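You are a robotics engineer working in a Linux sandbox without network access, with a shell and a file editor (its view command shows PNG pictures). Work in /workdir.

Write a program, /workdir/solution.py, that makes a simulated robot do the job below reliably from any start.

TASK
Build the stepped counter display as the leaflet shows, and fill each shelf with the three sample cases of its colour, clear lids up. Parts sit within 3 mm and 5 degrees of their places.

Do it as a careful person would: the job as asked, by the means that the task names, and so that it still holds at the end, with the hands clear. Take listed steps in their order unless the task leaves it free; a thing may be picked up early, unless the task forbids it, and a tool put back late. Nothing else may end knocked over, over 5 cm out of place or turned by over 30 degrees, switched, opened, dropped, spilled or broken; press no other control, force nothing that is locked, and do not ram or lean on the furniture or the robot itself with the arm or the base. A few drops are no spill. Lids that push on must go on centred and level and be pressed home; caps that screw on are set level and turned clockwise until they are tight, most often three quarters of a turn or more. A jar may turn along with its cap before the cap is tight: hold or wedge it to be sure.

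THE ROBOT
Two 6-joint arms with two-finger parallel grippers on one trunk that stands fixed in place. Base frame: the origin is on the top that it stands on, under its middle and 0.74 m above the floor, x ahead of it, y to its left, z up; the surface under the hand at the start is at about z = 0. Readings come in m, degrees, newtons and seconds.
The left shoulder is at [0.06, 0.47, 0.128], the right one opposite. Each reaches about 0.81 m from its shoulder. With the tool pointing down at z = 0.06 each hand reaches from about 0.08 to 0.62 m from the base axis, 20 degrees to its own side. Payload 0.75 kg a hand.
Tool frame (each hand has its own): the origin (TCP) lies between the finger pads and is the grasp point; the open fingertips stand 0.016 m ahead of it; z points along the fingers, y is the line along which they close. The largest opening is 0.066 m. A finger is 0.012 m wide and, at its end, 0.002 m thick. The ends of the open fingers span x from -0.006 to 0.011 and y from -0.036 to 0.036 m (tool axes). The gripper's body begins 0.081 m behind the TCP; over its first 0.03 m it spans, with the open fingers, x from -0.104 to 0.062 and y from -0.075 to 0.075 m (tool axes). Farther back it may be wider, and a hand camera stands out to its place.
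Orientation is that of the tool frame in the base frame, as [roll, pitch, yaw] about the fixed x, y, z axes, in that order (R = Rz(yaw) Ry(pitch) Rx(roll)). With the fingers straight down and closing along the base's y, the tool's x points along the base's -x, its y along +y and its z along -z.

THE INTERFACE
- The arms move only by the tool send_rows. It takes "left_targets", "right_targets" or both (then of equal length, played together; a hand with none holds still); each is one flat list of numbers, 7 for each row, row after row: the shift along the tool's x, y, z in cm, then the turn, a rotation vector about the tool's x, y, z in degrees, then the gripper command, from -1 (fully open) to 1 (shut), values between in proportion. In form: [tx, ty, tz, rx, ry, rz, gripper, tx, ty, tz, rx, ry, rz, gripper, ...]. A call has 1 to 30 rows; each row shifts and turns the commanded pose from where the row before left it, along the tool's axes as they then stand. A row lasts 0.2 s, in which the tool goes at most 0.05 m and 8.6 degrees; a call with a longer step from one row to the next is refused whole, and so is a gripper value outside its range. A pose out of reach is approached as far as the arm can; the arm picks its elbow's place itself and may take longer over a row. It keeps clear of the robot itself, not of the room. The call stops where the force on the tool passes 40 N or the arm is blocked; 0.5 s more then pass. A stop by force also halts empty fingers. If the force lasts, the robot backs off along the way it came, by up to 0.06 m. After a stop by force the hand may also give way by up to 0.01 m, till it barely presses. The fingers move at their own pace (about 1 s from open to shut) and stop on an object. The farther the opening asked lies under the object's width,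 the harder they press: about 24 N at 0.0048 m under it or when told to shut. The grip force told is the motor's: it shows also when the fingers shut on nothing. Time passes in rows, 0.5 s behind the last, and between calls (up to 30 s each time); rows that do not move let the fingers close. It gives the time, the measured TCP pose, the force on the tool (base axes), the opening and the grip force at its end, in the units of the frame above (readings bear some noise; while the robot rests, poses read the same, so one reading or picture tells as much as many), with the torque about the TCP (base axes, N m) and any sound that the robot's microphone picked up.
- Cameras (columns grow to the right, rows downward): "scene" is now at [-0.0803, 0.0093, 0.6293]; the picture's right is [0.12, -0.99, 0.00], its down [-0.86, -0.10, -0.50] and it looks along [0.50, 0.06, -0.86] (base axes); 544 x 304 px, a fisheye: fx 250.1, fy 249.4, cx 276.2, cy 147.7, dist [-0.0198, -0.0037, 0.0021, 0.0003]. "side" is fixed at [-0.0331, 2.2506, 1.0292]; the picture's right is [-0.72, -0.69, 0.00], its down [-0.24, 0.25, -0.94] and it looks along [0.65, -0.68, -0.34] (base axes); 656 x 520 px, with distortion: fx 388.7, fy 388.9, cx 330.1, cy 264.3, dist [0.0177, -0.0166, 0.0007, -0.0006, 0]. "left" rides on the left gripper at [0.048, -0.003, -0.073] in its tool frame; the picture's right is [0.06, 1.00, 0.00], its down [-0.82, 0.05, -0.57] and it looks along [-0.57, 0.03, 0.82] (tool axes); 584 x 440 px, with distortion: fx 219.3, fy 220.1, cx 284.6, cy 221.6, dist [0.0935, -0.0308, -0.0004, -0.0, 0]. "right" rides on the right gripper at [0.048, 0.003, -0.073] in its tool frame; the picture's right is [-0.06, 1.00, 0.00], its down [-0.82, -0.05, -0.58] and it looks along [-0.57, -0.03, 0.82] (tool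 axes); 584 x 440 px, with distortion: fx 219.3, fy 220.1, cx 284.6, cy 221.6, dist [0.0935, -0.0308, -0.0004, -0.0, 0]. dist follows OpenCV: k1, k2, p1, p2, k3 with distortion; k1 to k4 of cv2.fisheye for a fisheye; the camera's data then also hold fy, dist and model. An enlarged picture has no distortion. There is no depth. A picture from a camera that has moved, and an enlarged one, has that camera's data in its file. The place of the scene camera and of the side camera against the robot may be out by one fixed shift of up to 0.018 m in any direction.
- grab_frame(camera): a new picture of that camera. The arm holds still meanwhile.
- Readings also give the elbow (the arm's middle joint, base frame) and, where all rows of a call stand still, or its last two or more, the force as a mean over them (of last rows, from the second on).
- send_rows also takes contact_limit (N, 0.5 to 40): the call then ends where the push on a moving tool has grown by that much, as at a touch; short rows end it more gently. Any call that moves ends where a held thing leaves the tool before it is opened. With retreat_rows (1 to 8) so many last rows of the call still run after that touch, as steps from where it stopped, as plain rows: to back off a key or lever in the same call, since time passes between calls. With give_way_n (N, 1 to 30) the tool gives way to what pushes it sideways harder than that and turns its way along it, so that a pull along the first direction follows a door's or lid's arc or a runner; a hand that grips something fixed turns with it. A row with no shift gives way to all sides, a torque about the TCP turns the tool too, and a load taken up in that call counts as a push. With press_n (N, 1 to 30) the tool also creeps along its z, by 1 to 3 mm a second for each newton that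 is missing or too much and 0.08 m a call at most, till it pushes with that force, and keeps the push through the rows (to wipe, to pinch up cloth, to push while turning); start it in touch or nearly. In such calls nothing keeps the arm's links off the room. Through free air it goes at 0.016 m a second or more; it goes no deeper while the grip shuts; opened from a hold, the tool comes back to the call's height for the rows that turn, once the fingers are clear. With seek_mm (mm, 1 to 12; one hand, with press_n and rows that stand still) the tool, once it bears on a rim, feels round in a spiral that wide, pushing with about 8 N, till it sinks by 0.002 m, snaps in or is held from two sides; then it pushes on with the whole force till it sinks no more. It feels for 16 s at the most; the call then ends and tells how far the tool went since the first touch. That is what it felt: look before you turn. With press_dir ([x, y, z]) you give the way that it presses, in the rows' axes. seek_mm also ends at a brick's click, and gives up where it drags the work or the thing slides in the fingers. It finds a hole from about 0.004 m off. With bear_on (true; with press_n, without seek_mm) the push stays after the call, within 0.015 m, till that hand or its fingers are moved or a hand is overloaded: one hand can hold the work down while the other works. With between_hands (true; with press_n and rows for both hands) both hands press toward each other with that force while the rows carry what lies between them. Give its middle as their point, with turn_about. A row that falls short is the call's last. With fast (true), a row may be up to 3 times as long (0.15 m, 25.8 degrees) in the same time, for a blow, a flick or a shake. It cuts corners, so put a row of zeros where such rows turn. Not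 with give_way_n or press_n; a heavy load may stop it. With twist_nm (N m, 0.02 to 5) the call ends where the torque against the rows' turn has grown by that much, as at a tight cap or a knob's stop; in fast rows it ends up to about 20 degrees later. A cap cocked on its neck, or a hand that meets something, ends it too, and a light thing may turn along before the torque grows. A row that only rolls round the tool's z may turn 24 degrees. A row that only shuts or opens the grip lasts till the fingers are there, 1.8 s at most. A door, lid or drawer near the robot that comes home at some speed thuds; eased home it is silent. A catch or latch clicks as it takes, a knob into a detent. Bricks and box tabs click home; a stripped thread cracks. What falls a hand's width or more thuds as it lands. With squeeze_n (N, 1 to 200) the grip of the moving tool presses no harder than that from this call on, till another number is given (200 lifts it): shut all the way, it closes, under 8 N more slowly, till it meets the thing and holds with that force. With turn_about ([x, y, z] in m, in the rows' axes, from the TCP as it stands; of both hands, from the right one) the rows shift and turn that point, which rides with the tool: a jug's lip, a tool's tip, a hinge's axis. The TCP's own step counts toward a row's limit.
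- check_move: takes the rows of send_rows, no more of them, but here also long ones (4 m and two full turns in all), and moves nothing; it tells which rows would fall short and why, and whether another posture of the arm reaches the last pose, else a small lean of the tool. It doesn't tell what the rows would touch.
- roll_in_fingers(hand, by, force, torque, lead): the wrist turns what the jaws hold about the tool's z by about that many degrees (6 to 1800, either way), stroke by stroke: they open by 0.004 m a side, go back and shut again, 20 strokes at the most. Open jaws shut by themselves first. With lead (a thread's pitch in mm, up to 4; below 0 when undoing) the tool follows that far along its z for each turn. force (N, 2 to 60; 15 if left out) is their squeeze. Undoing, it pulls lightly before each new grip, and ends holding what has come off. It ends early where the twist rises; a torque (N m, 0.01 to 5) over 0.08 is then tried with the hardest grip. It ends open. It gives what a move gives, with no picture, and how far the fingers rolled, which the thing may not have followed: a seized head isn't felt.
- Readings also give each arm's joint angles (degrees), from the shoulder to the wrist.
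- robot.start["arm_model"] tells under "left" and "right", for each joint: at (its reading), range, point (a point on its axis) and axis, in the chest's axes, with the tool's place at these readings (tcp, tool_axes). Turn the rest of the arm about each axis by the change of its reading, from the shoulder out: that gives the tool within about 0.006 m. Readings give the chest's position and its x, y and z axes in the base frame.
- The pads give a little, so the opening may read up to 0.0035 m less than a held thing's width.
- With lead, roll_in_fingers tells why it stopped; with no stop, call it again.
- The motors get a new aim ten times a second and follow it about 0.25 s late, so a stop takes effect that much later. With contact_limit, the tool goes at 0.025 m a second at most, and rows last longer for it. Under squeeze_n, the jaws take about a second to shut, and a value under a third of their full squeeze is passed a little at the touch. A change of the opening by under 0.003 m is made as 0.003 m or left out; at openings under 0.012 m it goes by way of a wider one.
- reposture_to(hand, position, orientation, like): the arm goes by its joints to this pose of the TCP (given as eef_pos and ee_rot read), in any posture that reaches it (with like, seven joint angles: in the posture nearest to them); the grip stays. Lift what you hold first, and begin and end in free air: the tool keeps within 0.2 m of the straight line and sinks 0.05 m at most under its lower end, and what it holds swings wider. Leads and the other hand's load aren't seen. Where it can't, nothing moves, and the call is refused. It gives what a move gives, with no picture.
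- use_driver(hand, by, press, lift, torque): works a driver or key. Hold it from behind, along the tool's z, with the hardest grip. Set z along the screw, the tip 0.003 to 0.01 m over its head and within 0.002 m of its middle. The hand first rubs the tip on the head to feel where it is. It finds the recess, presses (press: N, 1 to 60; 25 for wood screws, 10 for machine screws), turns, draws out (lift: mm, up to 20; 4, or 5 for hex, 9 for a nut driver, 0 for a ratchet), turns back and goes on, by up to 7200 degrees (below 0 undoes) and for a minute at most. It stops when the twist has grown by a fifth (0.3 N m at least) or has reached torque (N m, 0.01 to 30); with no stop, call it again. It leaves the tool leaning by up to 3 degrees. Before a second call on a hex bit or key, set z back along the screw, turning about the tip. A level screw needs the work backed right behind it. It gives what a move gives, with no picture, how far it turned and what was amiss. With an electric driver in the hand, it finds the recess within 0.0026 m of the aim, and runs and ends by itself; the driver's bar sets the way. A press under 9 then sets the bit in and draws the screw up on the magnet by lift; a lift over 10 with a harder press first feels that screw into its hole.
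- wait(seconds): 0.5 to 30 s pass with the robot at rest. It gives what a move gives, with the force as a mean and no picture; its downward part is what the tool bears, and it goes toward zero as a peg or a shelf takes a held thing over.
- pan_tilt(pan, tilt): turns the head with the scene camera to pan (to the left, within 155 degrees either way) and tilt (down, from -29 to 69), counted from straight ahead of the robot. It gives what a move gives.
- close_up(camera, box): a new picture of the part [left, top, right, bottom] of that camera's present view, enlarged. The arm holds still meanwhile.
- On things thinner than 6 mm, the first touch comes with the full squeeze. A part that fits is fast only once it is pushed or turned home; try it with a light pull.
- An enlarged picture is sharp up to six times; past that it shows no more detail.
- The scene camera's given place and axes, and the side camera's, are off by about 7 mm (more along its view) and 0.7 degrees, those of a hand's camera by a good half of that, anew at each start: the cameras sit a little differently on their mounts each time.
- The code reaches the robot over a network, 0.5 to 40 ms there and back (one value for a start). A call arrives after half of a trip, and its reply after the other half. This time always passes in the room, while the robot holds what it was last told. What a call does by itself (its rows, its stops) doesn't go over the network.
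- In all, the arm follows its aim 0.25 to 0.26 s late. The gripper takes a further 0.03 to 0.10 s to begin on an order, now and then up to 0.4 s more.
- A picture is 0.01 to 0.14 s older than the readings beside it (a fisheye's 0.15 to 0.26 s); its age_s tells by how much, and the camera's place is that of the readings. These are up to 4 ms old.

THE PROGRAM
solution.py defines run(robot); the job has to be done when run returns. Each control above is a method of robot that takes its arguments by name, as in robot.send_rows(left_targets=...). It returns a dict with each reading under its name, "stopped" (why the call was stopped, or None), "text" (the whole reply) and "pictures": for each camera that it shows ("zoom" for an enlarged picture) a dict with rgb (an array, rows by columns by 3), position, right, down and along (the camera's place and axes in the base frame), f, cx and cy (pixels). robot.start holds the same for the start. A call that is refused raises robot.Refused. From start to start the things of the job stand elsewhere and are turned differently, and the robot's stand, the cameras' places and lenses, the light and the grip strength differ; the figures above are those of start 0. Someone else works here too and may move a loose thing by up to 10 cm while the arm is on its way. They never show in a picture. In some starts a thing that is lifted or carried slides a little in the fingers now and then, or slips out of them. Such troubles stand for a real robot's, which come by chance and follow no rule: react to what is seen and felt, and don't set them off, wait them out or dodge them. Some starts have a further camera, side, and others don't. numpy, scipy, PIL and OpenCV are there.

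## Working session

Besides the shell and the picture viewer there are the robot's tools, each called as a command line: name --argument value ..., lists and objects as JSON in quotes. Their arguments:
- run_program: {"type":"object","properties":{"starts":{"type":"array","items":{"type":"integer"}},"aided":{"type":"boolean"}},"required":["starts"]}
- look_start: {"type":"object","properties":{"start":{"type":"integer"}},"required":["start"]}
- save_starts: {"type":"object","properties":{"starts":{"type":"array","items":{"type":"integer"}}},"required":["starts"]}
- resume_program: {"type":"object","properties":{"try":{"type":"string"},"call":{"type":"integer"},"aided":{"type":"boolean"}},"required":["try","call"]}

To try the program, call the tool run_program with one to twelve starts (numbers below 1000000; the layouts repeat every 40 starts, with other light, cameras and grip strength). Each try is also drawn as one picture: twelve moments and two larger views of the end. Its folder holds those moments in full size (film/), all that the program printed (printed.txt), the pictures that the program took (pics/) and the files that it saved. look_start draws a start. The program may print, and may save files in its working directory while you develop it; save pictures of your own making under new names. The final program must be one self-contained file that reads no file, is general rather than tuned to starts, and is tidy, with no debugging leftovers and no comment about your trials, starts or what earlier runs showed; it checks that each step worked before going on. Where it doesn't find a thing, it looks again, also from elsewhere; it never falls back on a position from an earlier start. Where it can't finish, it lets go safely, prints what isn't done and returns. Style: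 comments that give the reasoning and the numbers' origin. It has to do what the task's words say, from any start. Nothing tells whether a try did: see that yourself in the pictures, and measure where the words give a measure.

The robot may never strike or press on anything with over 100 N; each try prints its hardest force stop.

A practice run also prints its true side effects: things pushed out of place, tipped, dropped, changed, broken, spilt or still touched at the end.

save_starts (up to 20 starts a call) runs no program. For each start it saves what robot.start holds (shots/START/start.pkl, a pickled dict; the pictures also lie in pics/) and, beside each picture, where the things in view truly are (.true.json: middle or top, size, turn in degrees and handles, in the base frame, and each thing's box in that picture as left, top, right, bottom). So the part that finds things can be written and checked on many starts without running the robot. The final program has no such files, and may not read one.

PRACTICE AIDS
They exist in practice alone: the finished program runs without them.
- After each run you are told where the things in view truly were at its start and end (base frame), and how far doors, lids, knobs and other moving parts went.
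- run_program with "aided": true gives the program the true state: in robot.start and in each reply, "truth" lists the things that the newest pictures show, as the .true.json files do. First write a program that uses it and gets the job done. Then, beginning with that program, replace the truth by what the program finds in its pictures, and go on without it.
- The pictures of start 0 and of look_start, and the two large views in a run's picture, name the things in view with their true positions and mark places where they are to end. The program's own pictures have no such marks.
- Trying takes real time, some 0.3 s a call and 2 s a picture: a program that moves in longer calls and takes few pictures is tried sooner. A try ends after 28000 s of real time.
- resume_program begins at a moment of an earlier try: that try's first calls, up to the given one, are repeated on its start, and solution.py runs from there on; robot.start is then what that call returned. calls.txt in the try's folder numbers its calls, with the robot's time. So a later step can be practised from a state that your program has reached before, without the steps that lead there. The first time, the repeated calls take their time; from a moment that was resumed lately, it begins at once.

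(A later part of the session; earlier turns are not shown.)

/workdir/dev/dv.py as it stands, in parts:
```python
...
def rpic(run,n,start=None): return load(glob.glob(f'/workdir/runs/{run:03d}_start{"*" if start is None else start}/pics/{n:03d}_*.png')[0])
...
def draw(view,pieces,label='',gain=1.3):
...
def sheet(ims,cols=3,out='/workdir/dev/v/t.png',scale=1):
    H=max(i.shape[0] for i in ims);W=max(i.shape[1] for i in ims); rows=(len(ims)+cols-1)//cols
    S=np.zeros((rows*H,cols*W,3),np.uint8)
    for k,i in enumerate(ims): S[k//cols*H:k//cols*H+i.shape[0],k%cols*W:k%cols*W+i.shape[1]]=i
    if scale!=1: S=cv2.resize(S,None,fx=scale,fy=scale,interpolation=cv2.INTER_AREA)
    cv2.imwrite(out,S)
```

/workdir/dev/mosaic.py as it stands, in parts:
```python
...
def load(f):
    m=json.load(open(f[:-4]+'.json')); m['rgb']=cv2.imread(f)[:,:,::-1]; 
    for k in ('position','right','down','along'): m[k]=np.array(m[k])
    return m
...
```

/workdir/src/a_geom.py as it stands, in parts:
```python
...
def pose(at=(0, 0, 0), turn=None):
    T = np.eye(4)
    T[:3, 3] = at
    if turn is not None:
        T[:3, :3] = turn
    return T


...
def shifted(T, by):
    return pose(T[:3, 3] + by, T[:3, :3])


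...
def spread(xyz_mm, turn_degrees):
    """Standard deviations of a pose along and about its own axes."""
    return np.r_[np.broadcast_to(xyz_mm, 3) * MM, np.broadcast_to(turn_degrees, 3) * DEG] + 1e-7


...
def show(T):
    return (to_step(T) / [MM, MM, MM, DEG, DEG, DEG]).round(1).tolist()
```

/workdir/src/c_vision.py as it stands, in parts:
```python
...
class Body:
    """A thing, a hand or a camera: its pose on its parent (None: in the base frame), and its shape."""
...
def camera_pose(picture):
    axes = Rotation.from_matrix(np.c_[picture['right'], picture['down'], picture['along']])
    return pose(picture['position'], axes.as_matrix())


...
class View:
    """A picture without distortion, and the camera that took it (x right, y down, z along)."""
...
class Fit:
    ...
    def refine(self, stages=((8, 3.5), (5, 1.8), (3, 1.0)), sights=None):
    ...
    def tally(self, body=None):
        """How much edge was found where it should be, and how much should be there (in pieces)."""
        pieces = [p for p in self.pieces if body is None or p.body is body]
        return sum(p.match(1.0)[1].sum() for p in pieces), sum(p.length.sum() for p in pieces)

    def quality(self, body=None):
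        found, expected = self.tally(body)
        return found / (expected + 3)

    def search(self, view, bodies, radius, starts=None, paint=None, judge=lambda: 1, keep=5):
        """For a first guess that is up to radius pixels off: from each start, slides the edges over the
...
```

```bash
cd /workdir && cat src/f_scene.py src/g_plan.py
```

```text
from e_arm import *


# ------------------------------------------------------------------ finding the things

TABLE = np.array([[0.22, -0.56], [0.72, 0.56]])  # the part of the table's top where things are looked for
HOLDERS = {'cheek': (92, 8, 12), 'header': (8, 105, 25)}
LEVEL = spread((1, 1, 0.2), (0.05, 0.05, 0.5))  # how well a thing that stands level is known after a fit
SEATED = spread((0.4, 0.3, 0.2), (0.3, 0.1, 0.2))  # and a part on the display


def on_table(point):
    return ((point[:2] > TABLE[0]) & (point[:2] < TABLE[1])).all()


class Scene:
    """What is known of the things on the table. Their frame is that of the scene camera, set level."""

    def __init__(self, robot):
        self.robot = robot
        self.left, self.right = self.arms = Arm(robot, 'left'), Arm(robot, 'right')
        self.shapes = {'plinth': plinth_shape(), 'cheek': cheek_shape(), 'shelf': shelf_shape(), 'case': case_shape(),
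                       'header': header_shape(), 'easel': easel_shape(),
                       'board': block_shape((-96, 96), (-103, 103), (0, BOARD))}
        self.things, self.views = [], []
        self.head = self.lens = self.white = None
        self.level = False

    def named(self, name, colour=None):
        return [thing for thing in self.things if thing.name == name and colour in (None, thing.colour)]

    def blockers(self):
        return self.things + self.left.figure.bodies + self.right.figure.bodies

    def aim_head(self):
        # With this tilt the camera has the table's working part in the middle of its picture.
        self.robot.pan_tilt(pan=0, tilt=46)
        self.robot.wait(seconds=0.5)
        self.lens = self.robot.grab_frame(camera='scene')['pictures']['scene']
        self.head = Body('head', local=pose(self.lens['position']))

    def scene_view(self, points, aspect=1.0, least=70):
        turn = pose(turn=camera_pose(self.lens)[:3, :3])
        box = box_around(carry(inv(self.head.T @ turn), points), self.lens, aspect, least)
        picture = self.robot.close_up(camera='scene', box=box)['pictures']['zoom']
        camera = Body('camera', local=pose(turn=camera_pose(picture)[:3, :3]), parent=self.head)
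        if self.white is None:
            view = View(picture, camera)
            grid = np.stack(np.meshgrid(*np.linspace(*TABLE, 60).T, 0), -1)[:, :, 0]
            self.white = white_of(view.sample(view.rgb, view.project(grid)))
        return View(picture, camera, self.white)

    def hand_view(self, arm, points, least=150):
        arm.note(self.robot.wait(seconds=0.5))
        turn = pose(turn=arm.lens_pose[:3, :3])
        box = box_around(carry(inv(arm.mount.T @ turn), points), arm.lens, 0.755, least)
        picture = self.robot.close_up(camera=arm.name, box=box)['pictures']['zoom']
        if arm.white is None:
            arm.white = white_of(picture['rgb'].astype(float))
        camera = Body('camera', local=pose(turn=(inv(arm.reading.T) @ camera_pose(picture))[:3, :3]), parent=arm.mount)
        return View(picture, camera, arm.white)

    def find_fingers(self, arm):
        """The camera sits some mm off its given place; the open fingers show where it is."""
        fingers = arm.figure.fingers
        view = self.hand_view(arm, carry(arm.hand.T, np.array(list(product((-15, 20), (-55, 55), (-5, 25)))) * MM))
        fit = Fit([(view, fingers)], {arm.mount: spread(4, 0.3)}, [])
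        starts = [[shifted(arm.mount.local, arm.lens_pose[:3, 2] * ahead * MM)] for ahead in range(-12, 13, 3)]
        return fit.search(view, fingers, 60, starts).refine().quality()

    def closer(self, centre, reach):
        """A sharp view of everything within reach of the centre, from this survey's pictures if one has it."""
        cube = np.array(list(product((-1, 1), (-1, 1), (-0.2, 0.4))))
        for view in self.views[1:]:
            if view.shows(centre + cube * reach):
                return view
        self.views.append(self.scene_view(centre + cube * max(1.1 * reach, 0.15)))
        return self.views[-1]

    def unexplained(self, view, thing):
        """The pixels of the thing's colour that no other thing accounts for, with letters and glints filled in."""
        others = [other for other in self.things if other.colour and not other.rides_on(thing)]
        size = 1 + int(view.f / 600)
        mask = cv2.morphologyEx(view.coloured(thing.colour).astype(np.uint8), cv2.MORPH_CLOSE, np.ones((4 * size - 1,) * 2))
        return mask & ~view.covered(others, grow=size)

    def blobs(self, thing):
        """Middles of the unexplained patches of the thing's colour, largest first."""
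        patches = []
        for view in self.views:
            _, _, stats, middles = cv2.connectedComponentsWithStats(self.unexplained(view, thing))
            points = view.on_level(middles[1:], thing.shape.middle[2])
            areas = stats[1:, cv2.CC_STAT_AREA] * (norm(points - view.camera.T[:3, 3]) / view.f) ** 2
            patches += [(a, p) for a, p in zip(areas, points) if a > 0.06 * thing.shape.radius ** 2 and on_table(p)]
        blobs = []
        for _, point in sorted(patches, key=lambda patch: -patch[0]):
            if all(norm(point - other) > 0.25 * thing.shape.radius + 0.005 for other in blobs):
                blobs.append(point)
        return blobs

    def colour_share(self, view, thing):
        """How much of what the view should show of a thing has its colour."""
        eye = view.camera.T[:3, 3]
        dots = carry(thing.T, thing.shape.painted)
        dots = dots[~hidden(dots, eye, [body for body in self.blockers() if body is not thing])]
        seen = view.sample(self.unexplained(view, thing), view.project(dots)[None]) if len(dots) else 0
        return np.sum(seen) / (len(dots) + 1)

    def family(self, thing):
        return [other for other in self.things if other.rides_on(thing) and other is not thing] + [thing]

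    def floor_at(self, point):
        for tray in self.named('tray'):
            if (np.abs(carry(inv(tray.T), point)) < tray.shape.corners.max(0))[:2].all():
                return TRAY_FLOOR * MM
        return 0.0

    def levelled(self, thing):
        """The thing's pose if it stands level on the table or its tray."""
        return flat(*thing.T[:2, 3], self.floor_at(thing.T[:3, 3]), yaw_of(thing.T))

    def match(self, thing, view, starts, reach):
        """Fits a thing that is within reach of one of these poses, and tells how much of its edge shows."""
        bodies = self.family(thing)
        height, tilt = (1, 0.15) if self.level else (12, 0.6)
        thing.local = starts[len(starts) // 2]
        fit = Fit([(view, bodies)], {thing: spread((300, 300, height), (tilt, tilt, 1000))}, {*self.blockers(), thing})
        radius = reach * view.f / norm(thing.T[:3, 3] - view.camera.T[:3, 3])
        colour = {}
        if thing.colour:
            # Where another thing is, this one may be hidden.
            others = view.covered([other for other in self.things if other.colour and other not in bodies])
            colour = dict(paint=self.unexplained(view, thing) + 0.5 * others,
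                          judge=lambda: self.colour_share(view, thing) ** 2)
        fit.search(view, bodies, radius, [[start] for start in starts], **colour)
        # Now that the turn is right, a second search settles where along its long edges the thing lies.
        return fit.search(view, bodies, 30, keep=3, **colour).refine().quality()

    def turns(self, thing, view, centre):
        """The thing's poses at the centre, turned every way; from one to the next its ends move by 6 pixels."""
        step = min(6 * norm(centre - view.camera.T[:3, 3]) / (view.f * thing.shape.radius) / DEG, 15)
        period = 360 / len(thing.shape.alike) if not any(t.colour for t in self.family(thing)[:-1]) else 360
        floor = self.floor_at(centre) if self.named('tray')[1:] else TRAY_FLOOR * MM
        return [flat(*centre[:2], floor, yaw) for yaw in np.arange(0, period, step)]

    def find(self, thing):
        """Tries the unexplained patches of the thing's colour till it fits one."""
        shape, best = thing.shape, (0, thing.T)
        blobs = self.blobs(thing)[:5]
        # The near part of a thing may be hidden; then its middle lies nearer than that of its patch.
        for blob in blobs[:1] + [blob - (0.25 * shape.radius, 0, 0) for blob in blobs[:1]] + blobs[1:]:
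            view = self.closer(blob, shape.radius + 0.01)
            quality = self.match(thing, view, self.turns(thing, view, blob), 0.015 + 0.35 * shape.radius)
            share = self.colour_share(view, thing)
            log(f'find {thing.name} {thing.colour} {(thing.T[:3, 3] / MM).round(1)} {yaw_of(thing.T):.0f} q{quality:.2f} c{share:.2f}')
            if share > 0.4 and quality > best[0] and on_table(thing.T[:3, 3]):
                best = quality, thing.T
            if best[0] > (0.45 if thing.name == 'case' else 0.6):
                break
        thing.local = best[1]
        return best[0] > 0.35

    def find_new(self, name, colour, count=1):
        while len(self.named(name, colour)) < count:
            thing = Body(name, self.shapes[name], colour=colour)
            if name in HOLDERS:
                self.things.append(Body('holder', holder_shape(*HOLDERS[name]), parent=thing))
            if not self.find(thing):
                self.things = [other for other in self.things if other.parent is not thing]
                return
            self.things.append(thing)

    def find_easel(self):
        """The leaflet stands between the robot and the work, facing away."""
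        easel = Body('easel', self.shapes['easel'])
        starts = [flat(x, y, 0, yaw) for x, y, yaw in product(np.arange(0.24, 0.39, 0.028), np.arange(-0.24, 0.25, 0.03),
                                                              range(-18, 19, 3))]
        quality = self.match(easel, self.views[0], starts, 0.028)
        log('easel', (easel.T[:3, 3] / MM).round(1), round(yaw_of(easel.T), 1), round(quality, 2))
        if quality > 0.25:
            self.things.append(easel)

    def find_tray(self, parts, half_y):
        """A tray lies under these parts and is turned as the first of them."""
        tray = Body('tray', tray_shape(half_y))
        centre = np.mean([part.T[:3, 3] for part in parts], 0)
        view = self.closer(centre, 0.17)
        starts = [flat(*centre[:2], 0, yaw_of(parts[0].T) + turn) for turn in range(-6, 7, 2)]
        quality = self.match(tray, view, starts, 0.14)
        log('tray', (tray.T[:3, 3] / MM).round(1), round(yaw_of(tray.T), 1), round(quality, 2))
        if quality > 0.25:
            self.things.append(tray)

    def level_head(self):
        """Corrects the scene camera's height and tilt: the things' sizes are known and they stand level,
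        the plinth on the table and the rest on trays."""
        things = [thing for thing in self.things if thing.parent is None]
        fit = Fit([(view, [thing for thing in things if view.shows(thing.T[:3, 3])]) for view in self.views],
                  {self.head: spread((0, 0, 14), (0.8, 0.8, 0)),
                   **{thing: spread((30, 30, 0.2), (0.05, 0.05, 3)) for thing in things}}, self.blockers())
        fit.believed[1:] = [flat(*thing.T[:2, 3], TRAY_FLOOR * MM * (thing.name != 'plinth'), yaw_of(thing.T))
                            for thing in things]
        fit.refine(((4, 1.8), (4, 1.5), (3, 1.0)))
        self.level = True
        log('head', (to_step(inv(fit.believed[0]) @ self.head.T) / [MM, MM, MM, DEG, DEG, DEG]).round(2))

    def first_survey(self):
        self.views = [self.scene_view(np.array(list(product((0.12, 0.74), (-0.55, 0.55), (0,)))), 0.6)]
        for kind in [('plinth', 'wood'), ('shelf', 'yellow'), ('shelf', 'pink'), ('cheek', 'wood', 2)]:
            self.find_new(*kind)
        self.level_head()
        self.find_easel()
        self.find_tray(self.named('cheek'), 150)
        self.find_new('header', 'blue')
        self.find_new('shelf', 'teal')
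        self.find_tray(self.named('shelf') + self.named('header'), 120)
        for holder in self.named('holder'):
            holder.put(holder.T, min(self.named('tray'), key=lambda tray: gap(tray.T, holder.T)[0], default=None))
        for colour in STEPS:
            self.find_new('case', colour, 3)
from f_scene import *


# ------------------------------------------------------------------ choosing grasps and paths

def holds(tips, headings, leans):
    """Tool poses in a thing's frame, each with a cost: later tips and larger leans are less liked."""
    return [(grasp(tip, heading, lean), 0.03 * rank + 0.004 * abs(lean) + 0.25 * (lean < 0))
            for (rank, tip), heading, lean in product(enumerate(tips), headings, leans)]


# For each part: its width between the fingers, the openings to come in with, and the ways to hold it.
# The fingers close across faces that stay free when it is seated, near its centre of mass.
GRIPS = {
    'plinth': (18.8, (40,), holds([(x, CHEEK_Y, 11.5) for x in (0, 35, -35, 70, -70)], (0, 180), (0, 12, 24))),
    'cheek': (6, (26,), holds([(-25, 0, 42), (-40, 0, 48), (-10, 0, 34)], (0, 180), (0, 8, 16, 24, 32))),
    'shelf': (48, (62, 57), holds([(0, 0, 3.5), (0, -15, 3.5), (0, -30, 3.5)], (90,), range(-30, 36, 5))),
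    'case': (35, (52, 45), holds([(0, 0, 11)], (180,), range(0, 46, 5))),
    'header': (4, (24,), holds([(0, y, 52) for y in (0, -20, -40)], (90,), range(0, 46, 5))),
}
WALL = Body('wall', block_shape((-300, 900), (-700, -585), (0, 900)))


class Planner(Scene):
    def bulky(self, arm):
        """What the whole arm has to stay well clear of."""
        other = self.left if arm is self.right else self.right
        return self.named('easel') + [WALL] + other.figure.bodies

    def parts(self, but=None):
        return [thing for thing in self.things if thing.name != 'easel' and thing is not but]

    def ease(self, arm, T, opening, parts=None):
        """How well the arm can stand with its hand at T: 1 with room to spare, below 0 not at all."""
        ease = min(arm.chain.slack(arm.chain.joints(T)) / 18, 1)
        if ease > 0:
            ease = min(ease, (arm.room(T, opening, self.bulky(arm), 28) - 8) / 20)
        if ease > 0:
            ease = min(ease, (arm.room(T, opening, self.parts() if parts is None else parts, 5) - 0.5) / 4.5)
        return ease

    def choose(self, arm, thing, seat):
        """The best way for the arm to take a thing and to set it on its seat.

        Gives the merit, the hand's pose in the thing's frame, the opening and the seat as the thing will be turned.
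        """
        width, openings, ways = GRIPS[thing.name]
        best = (0, None, None, None)
        for hold, cost in sorted(ways, key=lambda way: way[1]):
            if 1 - cost <= best[0]:
                break
            set_down, last = max(((self.ease(arm, seat @ turn @ hold, width + 7, self.parts(thing)), turn)
                                  for turn in thing.shape.alike), key=lambda option: option[0])
            if set_down <= 0:
                continue
            for first, (rank, opening) in product(thing.shape.alike, enumerate(openings)):
                take = self.ease(arm, thing.T @ first @ hold, opening)
                merit = (0.7 * min(take, set_down) + 0.15 * (take + set_down)) * (1 - cost - 0.1 * rank)
                if take > 0 and merit > best[0]:
                    best = merit, first @ hold, opening, seat @ last @ inv(first)
        return best

    def load_of(self, arm):
        return (arm.held.shape, inv(arm.hand.T) @ arm.held.T) if arm.held else None

    def hover_over(self, arm, T, least=30):
        """The lowest pose over T from which the arm's unknown errors cannot bring it into touch with anything."""
        for height in np.arange(least, 121, 10) * MM:
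            above = arm.chain.raised(T, T[2, 3] + height)
            if arm.room(above, arm.asked, self.parts(arm.held), 16, self.load_of(arm)) >= 16:
                break
        return above

    def route(self, arm, goal):
        """Poses that lead up, over and down to the goal: the lowest way with 25 mm to spare, or the roomiest."""
        chain, start = arm.chain, arm.hand.T
        obstacles, load = self.parts(arm.held) + self.bulky(arm), self.load_of(arm)
        options = []
        for height in max(start[2, 3], goal[2, 3]) + np.array([0, 0.02, 0.04, 0.06, 0.09, 0.12, 0.15]):
            tops = [chain.raised(T, height) for T in (start, goal)]
            postures = chain.between(*(chain.joints(T) for T in tops), 20, 10)
            room = 25
            for q in postures:
                room = arm.room(chain.tool(q), arm.asked, obstacles, room, load)
            options.append((room - 20 * height, tops + [goal]))
            if room >= 25:
                break
        return max(options, key=lambda option: option[0])[1]

    # ---- where the plinth should stand

    def plinth_room(self, T):
        """How far (mm) the plinth's board at T is from trays, easel and loose things."""
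        plinth = self.named('plinth')[0]
        others = [thing for thing in self.things if not thing.rides_on(plinth) and thing.name != 'holder']
        return clearance([Body('board', self.shapes['board'], T)], others, 12 * MM) / MM

    def best_stand(self, jobs, yaws):
        """The free pose of the plinth that best suits these (arm, hand's pose in the plinth's frame) pairs."""
        def slack(T):
            return min(arm.chain.slack(arm.chain.joints(T @ hand)) for arm, hand in jobs) / 40

        stands = [flat(x, y, 0, yaw) for x, y, yaw in product(np.arange(0.42, 0.57, 0.01), np.arange(-0.1, 0.06, 0.01), yaws)]
        best = (-np.inf, None)
        for merit, T in sorted(((slack(T), T) for T in stands), key=lambda stand: -stand[0]):
            if merit <= best[0]:
                break
            merit = min(merit, (self.plinth_room(T) - 4) / 8 + 0.3)
            for arm, hand in jobs:
                if merit > best[0]:
                    merit = min(merit, (arm.room(T @ hand, 45, self.named('easel'), 40) - 8) / 32)
            best = max(best, (merit, T), key=lambda stand: stand[0])
        return best

    def plinth_way(self, goal, turn):
        """Poses of the plinth on its way to the goal, turning by so many degrees and dodging what is near."""
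        start = self.named('plinth')[0].T
        count = int(max(gap(start, goal)[0] / 15, abs(turn) / 10)) + 1
        dodges = sorted((np.array([x, y, 0]) * MM for x, y in product(range(0, 25, 6), range(-30, 31, 5))), key=norm)
        way = []
        for part in np.arange(1, count + 1) / count:
            T = flat(*(start[:2, 3] * (1 - part) + goal[:2, 3] * part), 0, yaw_of(start) + turn * part)
            best = (-np.inf, T)
            for dodge in dodges:
                best = max(best, (min(self.plinth_room(shifted(T, dodge)), 6), shifted(T, dodge)), key=lambda b: b[0])
                if best[0] >= 6:
                    break
            way.append(best[1])
        return way

    def best_stroke(self, way):
        """The arm and the hold on a ridge that take the plinth farthest along its way."""
        plinth = self.named('plinth')[0]
        fixed = [thing for thing in self.parts() if not thing.rides_on(plinth)]
        best = (0, None, None, [])
        for arm, (hold, cost), turn in product(self.arms, GRIPS['plinth'][2], plinth.shape.alike):
            hands = [T @ turn @ hold for T in [plinth.T] + way]
            postures = np.array([arm.chain.joints(T) for T in hands])
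            fine = np.array([arm.chain.slack(q) > 8 for q in postures])
            fine[1:] &= np.abs(np.diff(postures, axis=0)).max(1) < 40
            count = np.cumprod(fine).sum() - 1
            if count - cost <= best[0] or self.ease(arm, hands[0], 40) < 0.4:
                continue
            count = next((k for k in range(count) if self.ease(arm, hands[k + 1], 40, fixed) < 0.4), count)
            if count - cost > best[0]:
                best = count - cost, arm, turn @ hold, way[:count]
        return best[1:]
```

```bash
cd /workdir && cat src/h_work.py dev/harness.py dev/ov.py dev/dv.py dev/t11.py dev/t10f.py dev/t17.py dev/world.py; cat runs/023_start1/printed.txt; cat runs/023_start1/calls.txt | head -60
```

```text
from g_plan import *


# ------------------------------------------------------------------ looking with the hands, taking and moving

class Worker(Planner):
    def parking(self, arm):
        """Beside the work, out of the scene camera's way."""
        return pose((0.33, 0.5 if arm is self.left else -0.42, 0.27), DOWN)

    def wake(self):
        for arm in self.arms:
            arm.reposture(shifted(arm.reading.T, UP * max(0.01, 0.24 - arm.reading.T[2, 3])))
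            arm.follow([self.parking(arm)])
        self.aim_head()
        for arm in self.arms:
            log('fingers', round(self.find_fingers(arm), 2))

    def travel(self, arm, goal):
        way = self.route(arm, goal)
        arm.hand.local = arm.bias_at(goal)
        arm.follow(way, step_mm=30)

    def park(self, arm):
        if gap(arm.hand.T, self.parking(arm))[0] > 40:
            self.travel(arm, self.parking(arm))

    def look(self, arm, target, points, first):
        """Measures the hand, and what it holds, against the things round the target.

        first: the hand has come a long way, so its bias is known only roughly.
        """
        if first:
            points = (points[:, None] + 0.022 * np.array(list(product((-1, 1), (-1, 1), (0,))))).reshape(-1, 3)
        view = self.hand_view(arm, points)
        blockers, free = self.blockers(), {}
        around = [thing for thing in self.things if thing.colour and thing is not arm.held
                  and norm(thing.T[:3, 3] - target.T[:3, 3]) < 0.13 + target.shape.radius]
        if arm.held:
            free[arm.pads] = spread((2, 0.7, 2), (1.5, 4, 1.5))
            if first:
                starts = [[arm.pads.local @ pose(turn=rot('y', turn))] for turn in (-8, -4, 0, 4, 8)]
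                Fit([], free, blockers).search(view, [arm.held], 0.08 * view.f, starts, keep=3)
        free[arm.hand] = spread(8, 3) if first else spread(1.5, 0.7)
        if first:
            eye = inv(arm.hand.T) @ view.camera.T
            starts = [[arm.hand.local @ eye @ pose((0, 0, ahead * MM), rot('z', turn)) @ inv(eye)]
                      for ahead, turn in product((-10, -5, 0, 5, 10), (-6, -3, 0, 3, 6))]
            Fit([], {arm.hand: free[arm.hand]}, blockers).search(view, around, 0.16 * view.f, starts)
        free.update({thing: LEVEL if thing.parent is None else SEATED for thing in around})
        fit = Fit([(view, around + [arm.held] * bool(arm.held))], free, blockers).refine()
        arm.remember_bias()
        log(f'look {arm.name} {target.name} q{fit.quality(target):.2f} all{fit.quality():.2f}',
            f'held{fit.quality(arm.held):.2f}' if arm.held else '', 'bias', show(arm.hand.local),
            show(arm.pads.local @ pose(-TIP)) if arm.held else '')
        return fit

    def come_to(self, arm, thing, hold, opening):
        """Brings the open fingers round a thing."""
        arm.asked = opening
        corners = carry(thing.T, thing.shape.corners)
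        self.travel(arm, self.hover_over(arm, thing.T @ hold))
        if self.look(arm, thing, corners, True).quality(thing) < 0.3:
            raise Trouble(f'the {thing.name} is not where it was')
        top = max(corners[:, 2].max() - carry(thing.T @ hold, TIP)[2], 0)
        arm.steer(shifted(thing.T @ hold, UP * (min(top, 0.012) + 0.012)), 1.5, 1.0)
        if self.look(arm, thing, corners, False).quality(thing) < 0.3:
            raise Trouble(f'the {thing.name} is not where it was')
        arm.steer(shifted(thing.T @ hold, UP * 0.008), 1.0, 1.5, 3)
        arm.steer(thing.T @ hold, 1.0, 2.5, 3)
        log('at', thing.name, show(inv(thing.T @ hold) @ arm.hand.T))

    def take(self, arm, thing, hold, opening):
        self.come_to(arm, thing, hold, opening)
        arm.grip(0)
        log('opening', arm.opening)
        if not -4.5 < arm.opening - GRIPS[thing.name][0] < 2.5:
            raise Trouble(f'the fingers missed the {thing.name}')

    def drag_plinth(self, goal, turn):
        plinth = self.named('plinth')[0]
        way = self.plinth_way(goal, turn)
        arm, hold, stroke = self.best_stroke(way)
        self.park(self.left if arm is self.right else self.right)
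        self.take(arm, plinth, hold, 40)
        lead = np.zeros(6)
        for first in range(0, len(stroke), 2):
            arm.follow([T @ hold for T in stroke[first:first + 2]], lead, step_mm=8)
            want = stroke[first:first + 2][-1] @ hold
            miss = arm.chain.joints(want @ inv(arm.hand.local)) - arm.chain.joints(arm.reading.T)
            lead = (lead + 0.7 * miss).clip(-4, 4)
            log('drag', ((arm.hand.T[:3, 3] - want[:3, 3]) / MM).round(1), miss.round(1), lead.round(1), arm.opening)
        arm.relax()
        plinth.local = arm.hand.T @ inv(hold)
        plinth.local = self.levelled(plinth)
        arm.grip(32)
        arm.shift((0, 0, 45))
        return arm
# development wrapper: counts calls, saves state and overlays
import sys,pickle,os; sys.path.insert(0,'/workdir/src'); sys.path.insert(0,'/workdir/dev')
import c_vision
from dv import *
class Proxy:
    def __init__(s,robot,n=0): s.__dict__.update(robot=robot,n=n,start=robot.start,Refused=robot.Refused,last=robot.start)
    def __getattr__(s,name):
        if name.startswith('__'): raise AttributeError(name)
        def f(**k): s.n+=1; s.last=getattr(s.robot,name)(**k); return s.last
        return f
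    def __reduce__(s): return (int,())
def save(s,tag):
    views,s.views=s.views,[]; pickle.dump((s,s.robot.n),open(f'state_{tag}.pkl','wb')); s.views=views; print('STATE',tag,'call',s.robot.n,'t',s.robot.last.get('time'))
def load_state(robot,run,tag):
    s,n=pickle.load(open(f'/workdir/runs/{run}/state_{tag}.pkl','rb')); s.robot=Proxy(robot,n)
    for a in s.arms: a.robot=s.robot
    return s
K=[0]
def snap(fit,label=''):
    for v in {id(p.view):p.view for p in fit.pieces}.values():
        K[0]+=1; cv2.imwrite(f'ov{K[0]:03d}.jpg',draw(v,fit.pieces,f'{K[0]} {label}',1.4))
def watch(cls):
    look=cls.look
    def wrapped(self,arm,target,*a,**k):
        fit=look(self,arm,target,*a,**k); snap(fit,target.name); print('   ov',K[0],'call',self.robot.n); return fit
    cls.look=wrapped
import sys,glob,cv2
from dv import sheet
d=glob.glob(f'/workdir/runs/{int(sys.argv[1].split(":")[0]):03d}_start{sys.argv[1].split(":")[1] if ":" in sys.argv[1] else "*"}')[0]
ims=[cv2.imread(f'{d}/ov{int(k):03d}.jpg') for k in sys.argv[2:]]; sheet(ims,2 if len(ims)<5 else 3,scale=1 if len(ims)<5 else 0.75)
import sys,glob,json; sys.path.insert(0,'/workdir/src')
from c_vision import *
from mosaic import load
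np.set_printoptions(precision=2,suppress=True,linewidth=160)
def rpic(run,n,start=None): return load(glob.glob(f'/workdir/runs/{run:03d}_start{"*" if start is None else start}/pics/{n:03d}_*.png')[0])
def cam_T(m):
    R=np.c_[m['right'],m['down'],m['along']]; u,_,v=np.linalg.svd(R); return pose(m['position'],u@v)
def draw(view,pieces,label='',gain=1.3):
    im=np.ascontiguousarray(np.clip((view.rgb/255.)**(1/gain)*255,0,255).astype(np.uint8)[:,:,::-1])
    for p in pieces:
        if p.view is not view: continue
        w=p.match(1.0)[1]/np.maximum(p.length,1e-3) if hasattr(p,'offsets') else np.ones(len(p.points))
        a=view.project(carry(p.body.T,p.points-0.6*p.half));b=view.project(carry(p.body.T,p.points+0.6*p.half))
        for x,y,k in zip(a,b,w): cv2.line(im,tuple((x*16).astype(int)),tuple((y*16).astype(int)),(0,255,0) if k>0.35 else (0,0,255),1,cv2.LINE_AA,4)
    cv2.putText(im,label,(3,14),0,0.5,(0,255,255),1)
    return im
def sheet(ims,cols=3,out='/workdir/dev/v/t.png',scale=1):
    H=max(i.shape[0] for i in ims);W=max(i.shape[1] for i in ims); rows=(len(ims)+cols-1)//cols
    S=np.zeros((rows*H,cols*W,3),np.uint8)
    for k,i in enumerate(ims): S[k//cols*H:k//cols*H+i.shape[0],k%cols*W:k%cols*W+i.shape[1]]=i
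    if scale!=1: S=cv2.resize(S,None,fx=scale,fy=scale,interpolation=cv2.INTER_AREA)
    cv2.imwrite(out,S)
from dv import *
from d_shapes import *
import pickle, kin
from t10f import flatten
names='xa xb yi yo ox oy ix iy tz'.split()
def fshape(side,p):
    xa,xb,yi,yo,ox,oy,ix,iy,tz=p; s=Shape(); d=35
    s.line((xa+ox*3,side*(yo+oy*3),tz-3),(xa+ox*d,side*(yo+oy*d),tz-d)); s.line((xb,side*yi,tz),(xb-ix*d,side*(yi+iy*d),tz-d)); s.line((xa,side*yi,tz),(xb,side*yi,tz)); return s
p=np.array([8.6,-1.7,-0.5,0.1,0.3,0.45,0.32,0.08,16.]); p0=p.copy(); sig=np.array([3,3,1.5,1.5,.1,.1,.1,.05,0.01])
data=[]
for s in list(range(20))+[40,41]:
    st=pickle.load(open(f'../shots/{s}/start.pkl','rb'))
    for h in ('left','right'):
        m=flatten(st['pictures'][h]); T=pose(st[h+'_eef_pos'],kin.R_of(st[h+'_ee_rot']))
        cam=Body('c',local=inv(T)@cam_T(m)); v=View(m,cam); fs=[Body('f',fshape(k,p),pose((0,k*0.033,0))) for k in (-1,1)]
        F=Fit([(v,fs)],{cam:spread(3.5,0.3)},[]); data.append((v,fs,F))
L=json.load(open('../runs/015_start5/log_left.json')) if 0 else None
m=rpic(15,26,5); print(open('../runs/015_start5/calls.txt').read()[-900:])
for it in range(10):
    N=np.diag(sig**-2.); g=-(p-p0)/sig**2; Q=[]
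    for v,fs,F in data:
        for f,k in zip(fs,(-1,1)): f.shape=fshape(k,p)
        if it in(0,2,4): F.restore(F.believed); F.search(v,fs,60,scales=(0.9,0.95,1,1.05,1.1),keep=3)
        w,tol=[(10,4),(10,4),(10,4),(8,3),(6,2),(4,1.3),(3,1)][min(it,6)]; F.refine(((w,tol),)); Q.append(F.quality())
        A=np.zeros((15,15)); b=np.zeros(15); A[:6,:6]=np.diag(F.weight); b[:6]=-F.weight*F.drift()
        for pc,k in zip(F.pieces,(-1,1)):
            J=np.einsum('ni,nij->nj',pc.normal,pc.slopes(F.free)); px=pc.pixels(); cols=[]
            for j in range(9):
                pc.place(fshape(k,p+np.eye(9)[j]*1e-3).edges); cols.append(((pc.pixels()-px)*pc.normal).sum(1)/1e-3)
            pc.place(pc.body.shape.edges); J=np.c_[J,np.array(cols).T]; m,wt=pc.match(tol); A+=(J.T*wt)@J; b+=(J.T*wt)@m
        K=A[6:,:6]@np.linalg.inv(A[:6,:6]); N+=A[6:,6:]-K@A[:6,6:]; g+=b[6:]-K@b[:6]
    p=p+np.linalg.solve(N,g); print(p.round(3).tolist(),np.mean(Q).round(2))
print(np.sqrt(np.diag(np.linalg.inv(N))))
o=np.array([np.r_[(F.free[0].local[:3,3]-F.believed[0][:3,3])/MM,F.drift()[3:]/DEG] for v,fs,F in data]); print(o.mean(0),o.std(0),np.sort(Q)[:8])
sheet([draw(v,F.pieces,'',1.8)[80:380] for v,fs,F in data[:4]],2)
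from dv import *
from d_shapes import *
import pickle, kin
def flatten(m):
    K=np.array([[m['f'],0,m['cx']],[0,m['fy'],m['cy']],[0,0,1]]); N=np.array([[440,0,292],[0,440,220],[0,0,1.]])
    o=dict(m); o['rgb']=cv2.undistort(np.ascontiguousarray(m['rgb']),K,np.array(m['dist']),None,N); o.update(f=440,cx=292,cy=220); return o
from world import *
import time
def seat(k): return pose((0,k*.088,.008))
for n in map(int,sys.argv[1:]):
    s=world(n); P=s.named('plinth')[0]; t=time.time(); o='%2d'%n
    def go(jobs,yaws,period):
        global o
        m,G=s.best_stand(jobs,yaws); turn=wrap(yaw_of(G)-yaw_of(P.T),period); o+=' | %.2f (%.2f %.2f %4.0f) t%4.0f'%(m,*G[:2,3],yaw_of(G),turn)
        for k in range(4):
            way=s.plinth_way(G,turn); arm,hold,st=s.best_stroke(way)
            if not st: o+=' STUCK'; P.local=way[-1]; break
            o+=' %s%d/%d'%(arm.name[0],len(st),len(way)); turn-=wrap(yaw_of(st[-1])-yaw_of(P.T)); P.local=st[-1]
            if len(st)==len(way): break
        o+=' r%.0f'%min(s.plinth_room(T) for T in way); P.local=G
    go([(s.left,seat(k)@grasp((-25,0,42),0,16)) for k in(-1,1)],range(-90,-19,10),180)
    ch=sorted(s.named('cheek'),key=lambda b:b.T[1,3])
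    for c,k in zip(ch,(-1,1)): o+=' %.1f'%s.choose(s.left,c,P.T@seat(k))[0]; c.parent=P; c.local=seat(k)
    sh=lambda c:pose((STEPS[c][0]*MM,0,(8+STEPS[c][1])*MM))
    go([(s.right,sh(c)@grasp((0,0,3.5),-90,25)) for c in ('pink','yellow')]+[(s.left,sh('yellow')@grasp((0,y,15),180,35)) for y in(-54,54)],range(110,171,10),360)
    for col in STEPS:
        b=s.named('shelf',col)[0]
        if col=='yellow' and norm(b.T[:2,3]-[.06,-.47])>0.56: b.local=s.named('shelf','pink')[0].T0
        b.T0=b.T; o+=' %.1f'%s.choose(s.right,b,P.T@sh(col))[0]; b.parent=P; b.local=sh(col)
    mc=[]
    for col in STEPS:
        for b,k in zip(s.named('case',col),(1,-1,0)):
            L=sh(col)@pose((0,k*.054,.0039)); mc.append(s.choose(s.left,b,P.T@L)[0]); b.parent=P; b.local=L
    print(o,'c%.1f'%min(mc),'h%.1f'%s.choose(s.right,s.named('header')[0],P.T@pose((FORK_X*MM,0,0.09)))[0],'%ds'%(time.time()-t),flush=True)
from fake import *
from g_plan import *
EA=pickle.load(open('/workdir/dev/easel.pkl','rb'))
def world(n,cls=Planner):
    s=cls(Fake(n)); tr=truth(n); add=lambda name,T,col=None,shape=None:(s.things.append(Body(name,shape or s.shapes[name],T,colour=col)),s.things[-1])[1]
    at=lambda x:flat(*x['centre'][:2],x['foot_top_z'][0],x['yaw']-90)
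    for arm,y in ((s.right,-0.42),(s.left,0.5)): arm.reposture(pose((0.33,y,0.27),DOWN))
    add('plinth',at(tr['display plinth'][0]),'wood'); add('easel',EA[n])
    ch=sorted([add('cheek',at(x),'wood') for x in tr['stepped cheek']],key=lambda b:b.T[1,3])
    sh=[add('shelf',at(x),c) for x,c in zip(sorted(tr['display shelf'],key=lambda x:x['centre'][0]),('teal','pink','yellow'))]
    hd=add('header',at(tr['header sign'][0]),'blue')
    for i,x in enumerate(tr['sample case']): add('case',at(x),list(STEPS)[i%3])
    add('tray',ch[0].T@pose((0,0.12,-0.004)),None,tray_shape(150)); add('tray',flat(*((sh[0].T[:2,3]*0.27+sh[1].T[:2,3]*0.73)),0,yaw_of(sh[1].T)),None,tray_shape(120))
    for b in ch+[hd]: add('holder',b.T,None,holder_shape(*HOLDERS[b.name]))
    return s
def spot(s):
    # mid-gap, as near as the easel allows
    trays=s.named('tray'); e=s.named('easel')[0]; best=None
    for x in np.arange(0.44,0.56,0.01):
        def d(t,y): p=np.abs(carry(inv(t.T),[x,y,0]))[:2]-t.shape.corners.max(0)[:2]; return norm(np.maximum(p,0))
        y=max(np.arange(-0.12,0.1,0.002),key=lambda y:min(d(t,y) for t in trays))
        if carry(inv(e.T),[x,y,0])[0]>0.150: return x,y,min(d(t,y) for t in trays)
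fingers 0.89
fingers 0.77
find plinth wood [500.4   5.4  -0.6] 175 q0.75 c1.00
find shelf yellow [ 586.6 -296.3    0.1] 170 q0.95 c1.00
find shelf pink [ 513.  -283.1    1. ] 170 q0.92 c1.00
find cheek wood [482.  248.8   3.5] 0 q0.87 c1.00
find cheek wood [482.3 200.8   3.1] 0 q0.89 c0.99
head [ 0.   -0.   -1.42 -0.28 -0.23 -0.  ]
easel [274.1  55.9  -0.3] -4.2 0.72
tray [482.6 316.1   1.2] 0.1 0.86
find header blue [ 383.  -262.6    2.3] 170 q0.75 c0.98
find shelf teal [ 442.2 -272.9    3.8] 170 q0.91 c0.86
tray [ 489.5 -281.4    1.8] 169.9 0.76
find case pink [387.8 293.9   3.8] 45 q0.54 c0.99
find case pink [483.7 355.5   3.8] 84 q0.57 c1.00
find case pink [559.1 295.8   3.8] 84 q0.58 c1.00
find case teal [566.1 429.6   4. ] 52 q0.56 c0.86
find case teal [313.4 355.9  -0. ] 43 q0.50 c0.59
find case teal [484.3 291.7   4. ] 7 q0.49 c0.50
find case yellow [426.6 428.2   4. ] 60 q0.56 c0.93
find case yellow [408.7 355.4   3.8] 98 q0.54 c0.94
find case yellow [558.5 355.5   3.9] -3 q0.53 c0.96
STATE survey call 18 t None
0.727747362429018 [430.0, 20.0, 0.0, 0.0, 0.0, -60.0]
look right plinth q0.81 all0.81  bias [5.8, -14.1, -10.4, 0.5, -0.6, -1.3] 
   ov 1 call 22
look right plinth q0.89 all0.89  bias [5.9, -14.0, -10.3, 0.7, -0.7, -1.2] 
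   ov 2 call 28
at plinth [0.8, -1.3, -7.9, 1.5, 1.5, -0.1]
opening 24.099999999999998
Traceback (most recent call last):
  File "solution.py", line 11, in run
    arm=s.drag_plinth(G,wrap(yaw_of(G)-yaw_of(P.T),180)); print(show(P.T))
  File "/workdir/src/h_work.py", line 85, in drag_plinth
    self.take(arm, plinth, hold, 40)
    ~~~~~~~~~^^^^^^^^^^^^^^^^^^^^^^^
  File "/workdir/src/h_work.py", line 78, in take
    raise Trouble(f'the fingers missed the {thing.name}')
e_arm.Trouble: the fingers missed the plinth
1 0.9 s reposture_to
2 4.4 s send_rows
3 5.3 s reposture_to
4 9.4 s send_rows
5 10.6 s pan_tilt
6 11.6 s wait
7 11.6 s grab_frame
8 12.7 s wait
9 12.7 s close_up
10 13.8 s wait
11 13.8 s close_up
12 14.0 s close_up
13 14.1 s close_up
14 15.3 s close_up
15 16.4 s close_up
16 22.3 s close_up
17 22.6 s close_up
18 23.9 s close_up
19 33.7 s send_rows
20 36.2 s send_rows
21 37.2 s wait
22 37.2 s close_up
23 38.9 s send_rows
24 39.6 s send_rows
25 40.3 s send_rows
26 41.0 s send_rows
27 42.0 s wait
28 42.0 s close_up
29 42.8 s send_rows
30 43.5 s send_rows
31 44.2 s send_rows
32 45.0 s send_rows
33 45.7 s send_rows
34 46.4 s send_rows
35 47.5 s send_rows
```

```bash
cd /workdir && ls runs/023_start1 runs/023_start1/pics runs/023_start1/film; cat dev/mosaic.py dev/fake.py; cd dev && python3 -c "
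from dv import *
ims=[cv2.imread(f) for f in sorted(glob.glob('../runs/023_start1/pics/*zoom*.png'))[:2]]
sheet(ims,2)"
```

```text
runs/023_start1:
calls.txt
film
film.png
ov001.jpg
ov002.jpg
pics
printed.txt
solution.py
state_survey.pkl

runs/023_start1/film:
00_0s.png
01_5s.png
02_5s.png
03_11s.png
04_12s.png
05_22s.png
06_22s.png
07_34s.png
08_39s.png
09_44s.png
10_44s.png
11_48s.png

runs/023_start1/pics:
000_left.json
000_left.png
000_right.json
000_right.png
000_scene.json
000_scene.png
000_side.json
000_side.png
009_scene.json
009_scene.png
011_zoom.json
011_zoom.png
013_zoom.json
013_zoom.png
014_zoom.json
014_zoom.png
015_zoom.json
015_zoom.png
016_zoom.json
016_zoom.png
017_zoom.json
017_zoom.png
018_zoom.json
018_zoom.png
020_zoom.json
020_zoom.png
021_zoom.json
021_zoom.png
026_zoom.json
026_zoom.png
033_zoom.json
033_zoom.png
import sys,json,glob,cv2,numpy as np
def load(f):
    m=json.load(open(f[:-4]+'.json')); m['rgb']=cv2.imread(f)[:,:,::-1]; 
    for k in ('position','right','down','along'): m[k]=np.array(m[k])
    return m
def mosaic(files,a,up,f,W,H):
    a=np.array(a,float);a/=np.linalg.norm(a); r=np.cross(a,up);r/=np.linalg.norm(r);d=np.cross(a,r)
    u,v=np.meshgrid(np.arange(W)-W/2,np.arange(H)-H/2)
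    rays=a+u[...,None]/f*r+v[...,None]/f*d
    out=np.zeros((H,W,3),np.uint8)
    for fn in files:
        m=load(fn); z=rays@m['along']
        x=(rays@m['right']/z*m['f']+m['cx']).astype(np.float32); y=(rays@m['down']/z*m['f']+m['cy']).astype(np.float32)
        im=cv2.remap(m['rgb'],x,y,cv2.INTER_LINEAR)
        ok=(z>0)&(x>=0)&(y>=0)&(x<m['rgb'].shape[1]-1)&(y<m['rgb'].shape[0]-1)
        out[ok]=im[ok]
    return out
if __name__=='__main__':
    fs=sorted(glob.glob('/workdir/runs/006_start0/pics/*zoom.png'))
    for i in (0,1):
        o=mosaic(fs[8*i:8*i+8],[-0.85,-0.2,-0.52],[0,0,1],650,1700,1000)
        cv2.imwrite(f'/workdir/dev/v/leaf{i}.png',o[:,:,::-1])
# offline robot: ideal kinematics, scene zooms synthesised from run 9's pictures
from dv import *
from b_chain import *
import pickle
from t9 import truth
def zoom_of(srcs,lens,box,fish):
    l,t,r,b=box; W=lens['rgb'].shape[1]; H=int(round(W*(b-t)/(r-l))); R=camera_pose(lens)[:3,:3]
    def ray(u,v):
        x,y=(u-lens['cx'])/lens['f'],(v-lens['cy'])/lens['f']; q=np.hypot(x,y)+1e-9
        return unit([x*np.tan(q)/q,y*np.tan(q)/q,1]) if fish else unit([x,y,1])
    a=ray((l+r)/2,(t+b)/2); ri=unit(np.cross([0,1,0],a)); Z=np.c_[ri,np.cross(a,ri),a]
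    e=np.array([ray(u,v) for u in(l,r) for v in(t,b)])@Z; f=min(W/2/np.abs(e[:,0]/e[:,2]).max(),H/2/np.abs(e[:,1]/e[:,2]).max()); Z=R@Z
    u,v=np.meshgrid(np.arange(W)-W/2,np.arange(H)-H/2); rays=np.stack([u/f,v/f,np.ones_like(u)],-1)@Z.T; out=np.zeros((H,W,3),np.uint8)
    for m in srcs:
        p=rays@camera_pose(m)[:3,:3]; x=(p[...,0]/p[...,2]*m['f']+m['cx']).astype(np.float32); y=(p[...,1]/p[...,2]*m['f']+m['cy']).astype(np.float32)
        src=np.ascontiguousarray(m['rgb']); 
        if m['f']>1.5*f: src=cv2.GaussianBlur(src,(0,0),0.4*m['f']/f)
        ok=(p[...,2]>0)&(x>=1)&(y>=1)&(x<src.shape[1]-2)&(y<src.shape[0]-2); out[ok]=cv2.remap(src,x,y,cv2.INTER_LINEAR)[ok]
    return dict(rgb=out,position=lens['position'],right=Z[:,0],down=Z[:,1],along=Z[:,2],f=f,cx=W/2,cy=H/2)
class Fake:
    class Refused(Exception): pass
    def __init__(s,n):
        s.n=n; s.start=pickle.load(open(f'/workdir/shots/{n}/start.pkl','rb')); s.pics=0
        s.T={h:pose(s.start[h+'_eef_pos'],Rotation.from_euler('xyz',s.start[h+'_ee_rot'],degrees=True).as_matrix()) for h in('left','right')}; s.T0=dict(s.T)
    def rep(s,**k):
        r=dict(stopped=None,text='',**k)
        for h,T in s.T.items(): r.update({h+'_eef_pos':list(T[:3,3]),h+'_ee_rot':list(Rotation.from_matrix(T[:3,:3]).as_euler('xyz',degrees=True)),h+'_gripper_width':0.066})
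        return r
    def reposture_to(s,hand,position,orientation): s.T[hand]=pose(position,Rotation.from_euler('xyz',orientation,degrees=True).as_matrix()); return s.rep()
    def send_rows(s,**k):
        for h in s.T:
            for r in np.reshape(k.get(h+'_targets',[]),(-1,7)):
                assert norm(r[:3])<5 and norm(r[3:6])<8.6,r
                s.T[h]=s.T[h]@from_step(np.r_[r[:3]/100,r[3:6]*DEG])
        return s.rep()
    def grab_frame(s,camera): return s.rep(pictures={'scene':rpic(9,5,s.n)})
    def close_up(s,camera,box):
        s.pics+=1
        if camera=='scene': z=zoom_of([rpic(9,k,s.n) for k in(9,6,8,7)],rpic(9,5,s.n),box,True)
        else:
            from t10f import flatten
            m=s.start['pictures'][camera]; z=zoom_of([flatten(m)],m,box,False); C=s.T[camera]@inv(s.T0[camera])@camera_pose(z); z.update(position=C[:3,3],right=C[:3,0],down=C[:3,1],along=C[:3,2])
        return s.rep(pictures={'zoom':z})
    def __getattr__(s,n): return lambda **k:s.rep()
def overlay(view,bodies,blockers,label=''):
    F=Fit([(view,bodies)],{bodies[0]:spread(0,0)},blockers); F.pieces=F.cut(F.sights)
    for p in F.pieces: p.scan(3)
    return draw(view,F.pieces,label,1.5)
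```

View /workdir/dev/v/t.png

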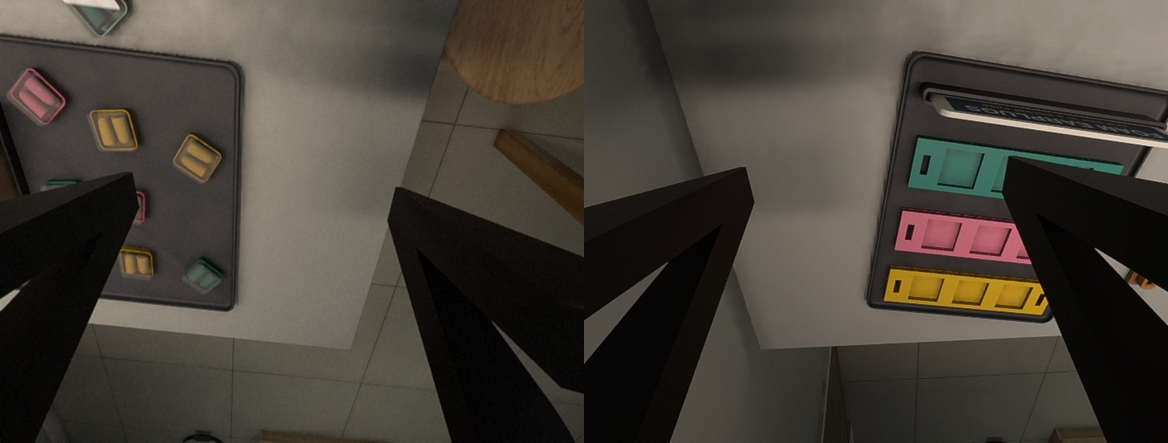

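```bash
cd /workdir/dev && cat > t18.py <<'E'
from fake import *
from f_scene import *
import time
s=pickle.load(open('../runs/023_start1/state_survey.pkl','rb'))[0]
for arm,n in ((s.left,11),(s.right,13)):
    m=rpic(23,n); arm.mount.local=pose(arm.lens_pose[:3,3]); 
    cam=Body('camera', local=pose(turn=(inv(arm.reading.T) @ camera_pose(m))[:3, :3]), parent=arm.mount)
    v=View(m,cam,arm.white); fingers=arm.figure.fingers; print(arm.opening,arm.white,v.f)
    m0=arm.mount.local
    for ahead in range(-16,17,4):
        arm.mount.local=m0
        fit=Fit([(v,fingers)],{arm.mount:spread(4,0.3)},[])
        fit.search(v,fingers,60,[[shifted(m0,arm.lens_pose[:3,2]*ahead*MM)]]).refine()
        print(ahead,round(fit.quality(),2),np.round(fit.tally(),1),show(arm.mount.local))
E
python3 t18.py
```

```text
66.0 [0.76 0.71 0.63] 376.1
-16 0.54 [21.3 36.2] [53.0, 0.5, -81.7, 0.1, -0.0, -0.1]
-12 0.51 [19.2 34.3] [56.3, -7.1, -83.8, 0.0, -0.1, 0.0]
-8 0.59 [24.7 39.2] [52.7, -4.3, -75.7, 0.1, -0.0, 0.0]
-4 0.89 [37.5 39. ] [49.4, 2.7, -72.6, -0.1, -0.2, -0.2]
0 0.89 [37.5 39. ] [49.4, 2.7, -72.6, -0.1, -0.2, -0.2]
4 0.89 [37.6 39. ] [49.4, 2.7, -72.5, -0.1, -0.2, -0.2]
8 0.74 [34.1 42.9] [46.5, 0.0, -61.6, -0.0, -0.2, -0.2]
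12 0.74 [34.1 42.9] [46.5, 0.0, -61.6, -0.0, -0.2, -0.2]
16 0.64 [29.5 43.1] [47.5, 0.3, -56.4, -0.1, -0.2, 0.1]
66.0 [0.74 0.69 0.62] 372.4
-16 0.66 [24.4 34. ] [47.1, 6.3, -88.4, 0.0, -0.1, 0.1]
-12 0.68 [25.5 34.6] [46.7, 5.6, -86.7, 0.0, -0.1, 0.0]
-8 0.82 [35.2 40.1] [43.0, 2.8, -77.3, 0.0, 0.0, 0.3]
-4 0.82 [35.4 40.1] [43.0, 2.9, -77.3, 0.0, 0.0, 0.3]
0 0.89 [38.5 40.2] [43.7, 1.8, -75.4, 0.3, -0.3, -0.9]
4 0.83 [35.8 40.2] [43.1, 2.9, -77.2, 0.0, -0.0, 0.2]
8 0.77 [34.8 41.9] [40.3, 5.5, -64.2, 0.1, -0.3, 0.1]
12 0.77 [34.9 42. ] [40.3, 5.5, -64.2, 0.1, -0.3, 0.1]
16 0.78 [34.9 42. ] [40.3, 5.5, -64.1, 0.1, -0.3, 0.1]
```

```bash
cd /workdir/dev && cat >> t18.py <<'E'
ims=[]
for ahead in (-4,0):
    arm.mount.local=m0
    fit=Fit([(v,fingers)],{arm.mount:spread(4,0.3)},[]); t=time.time()
    fit.search(v,fingers,60,[[shifted(m0,arm.lens_pose[:3,2]*ahead*MM)]]).refine(); print(time.time()-t)
    ims.append(cv2.resize(draw(v,fit.pieces,'',2.5)[130:400],None,fx=2,fy=2))
sheet(ims,1)
E
python3 t18.py | tail -2
```

```text
0.058368682861328125
0.06375432014465332
```

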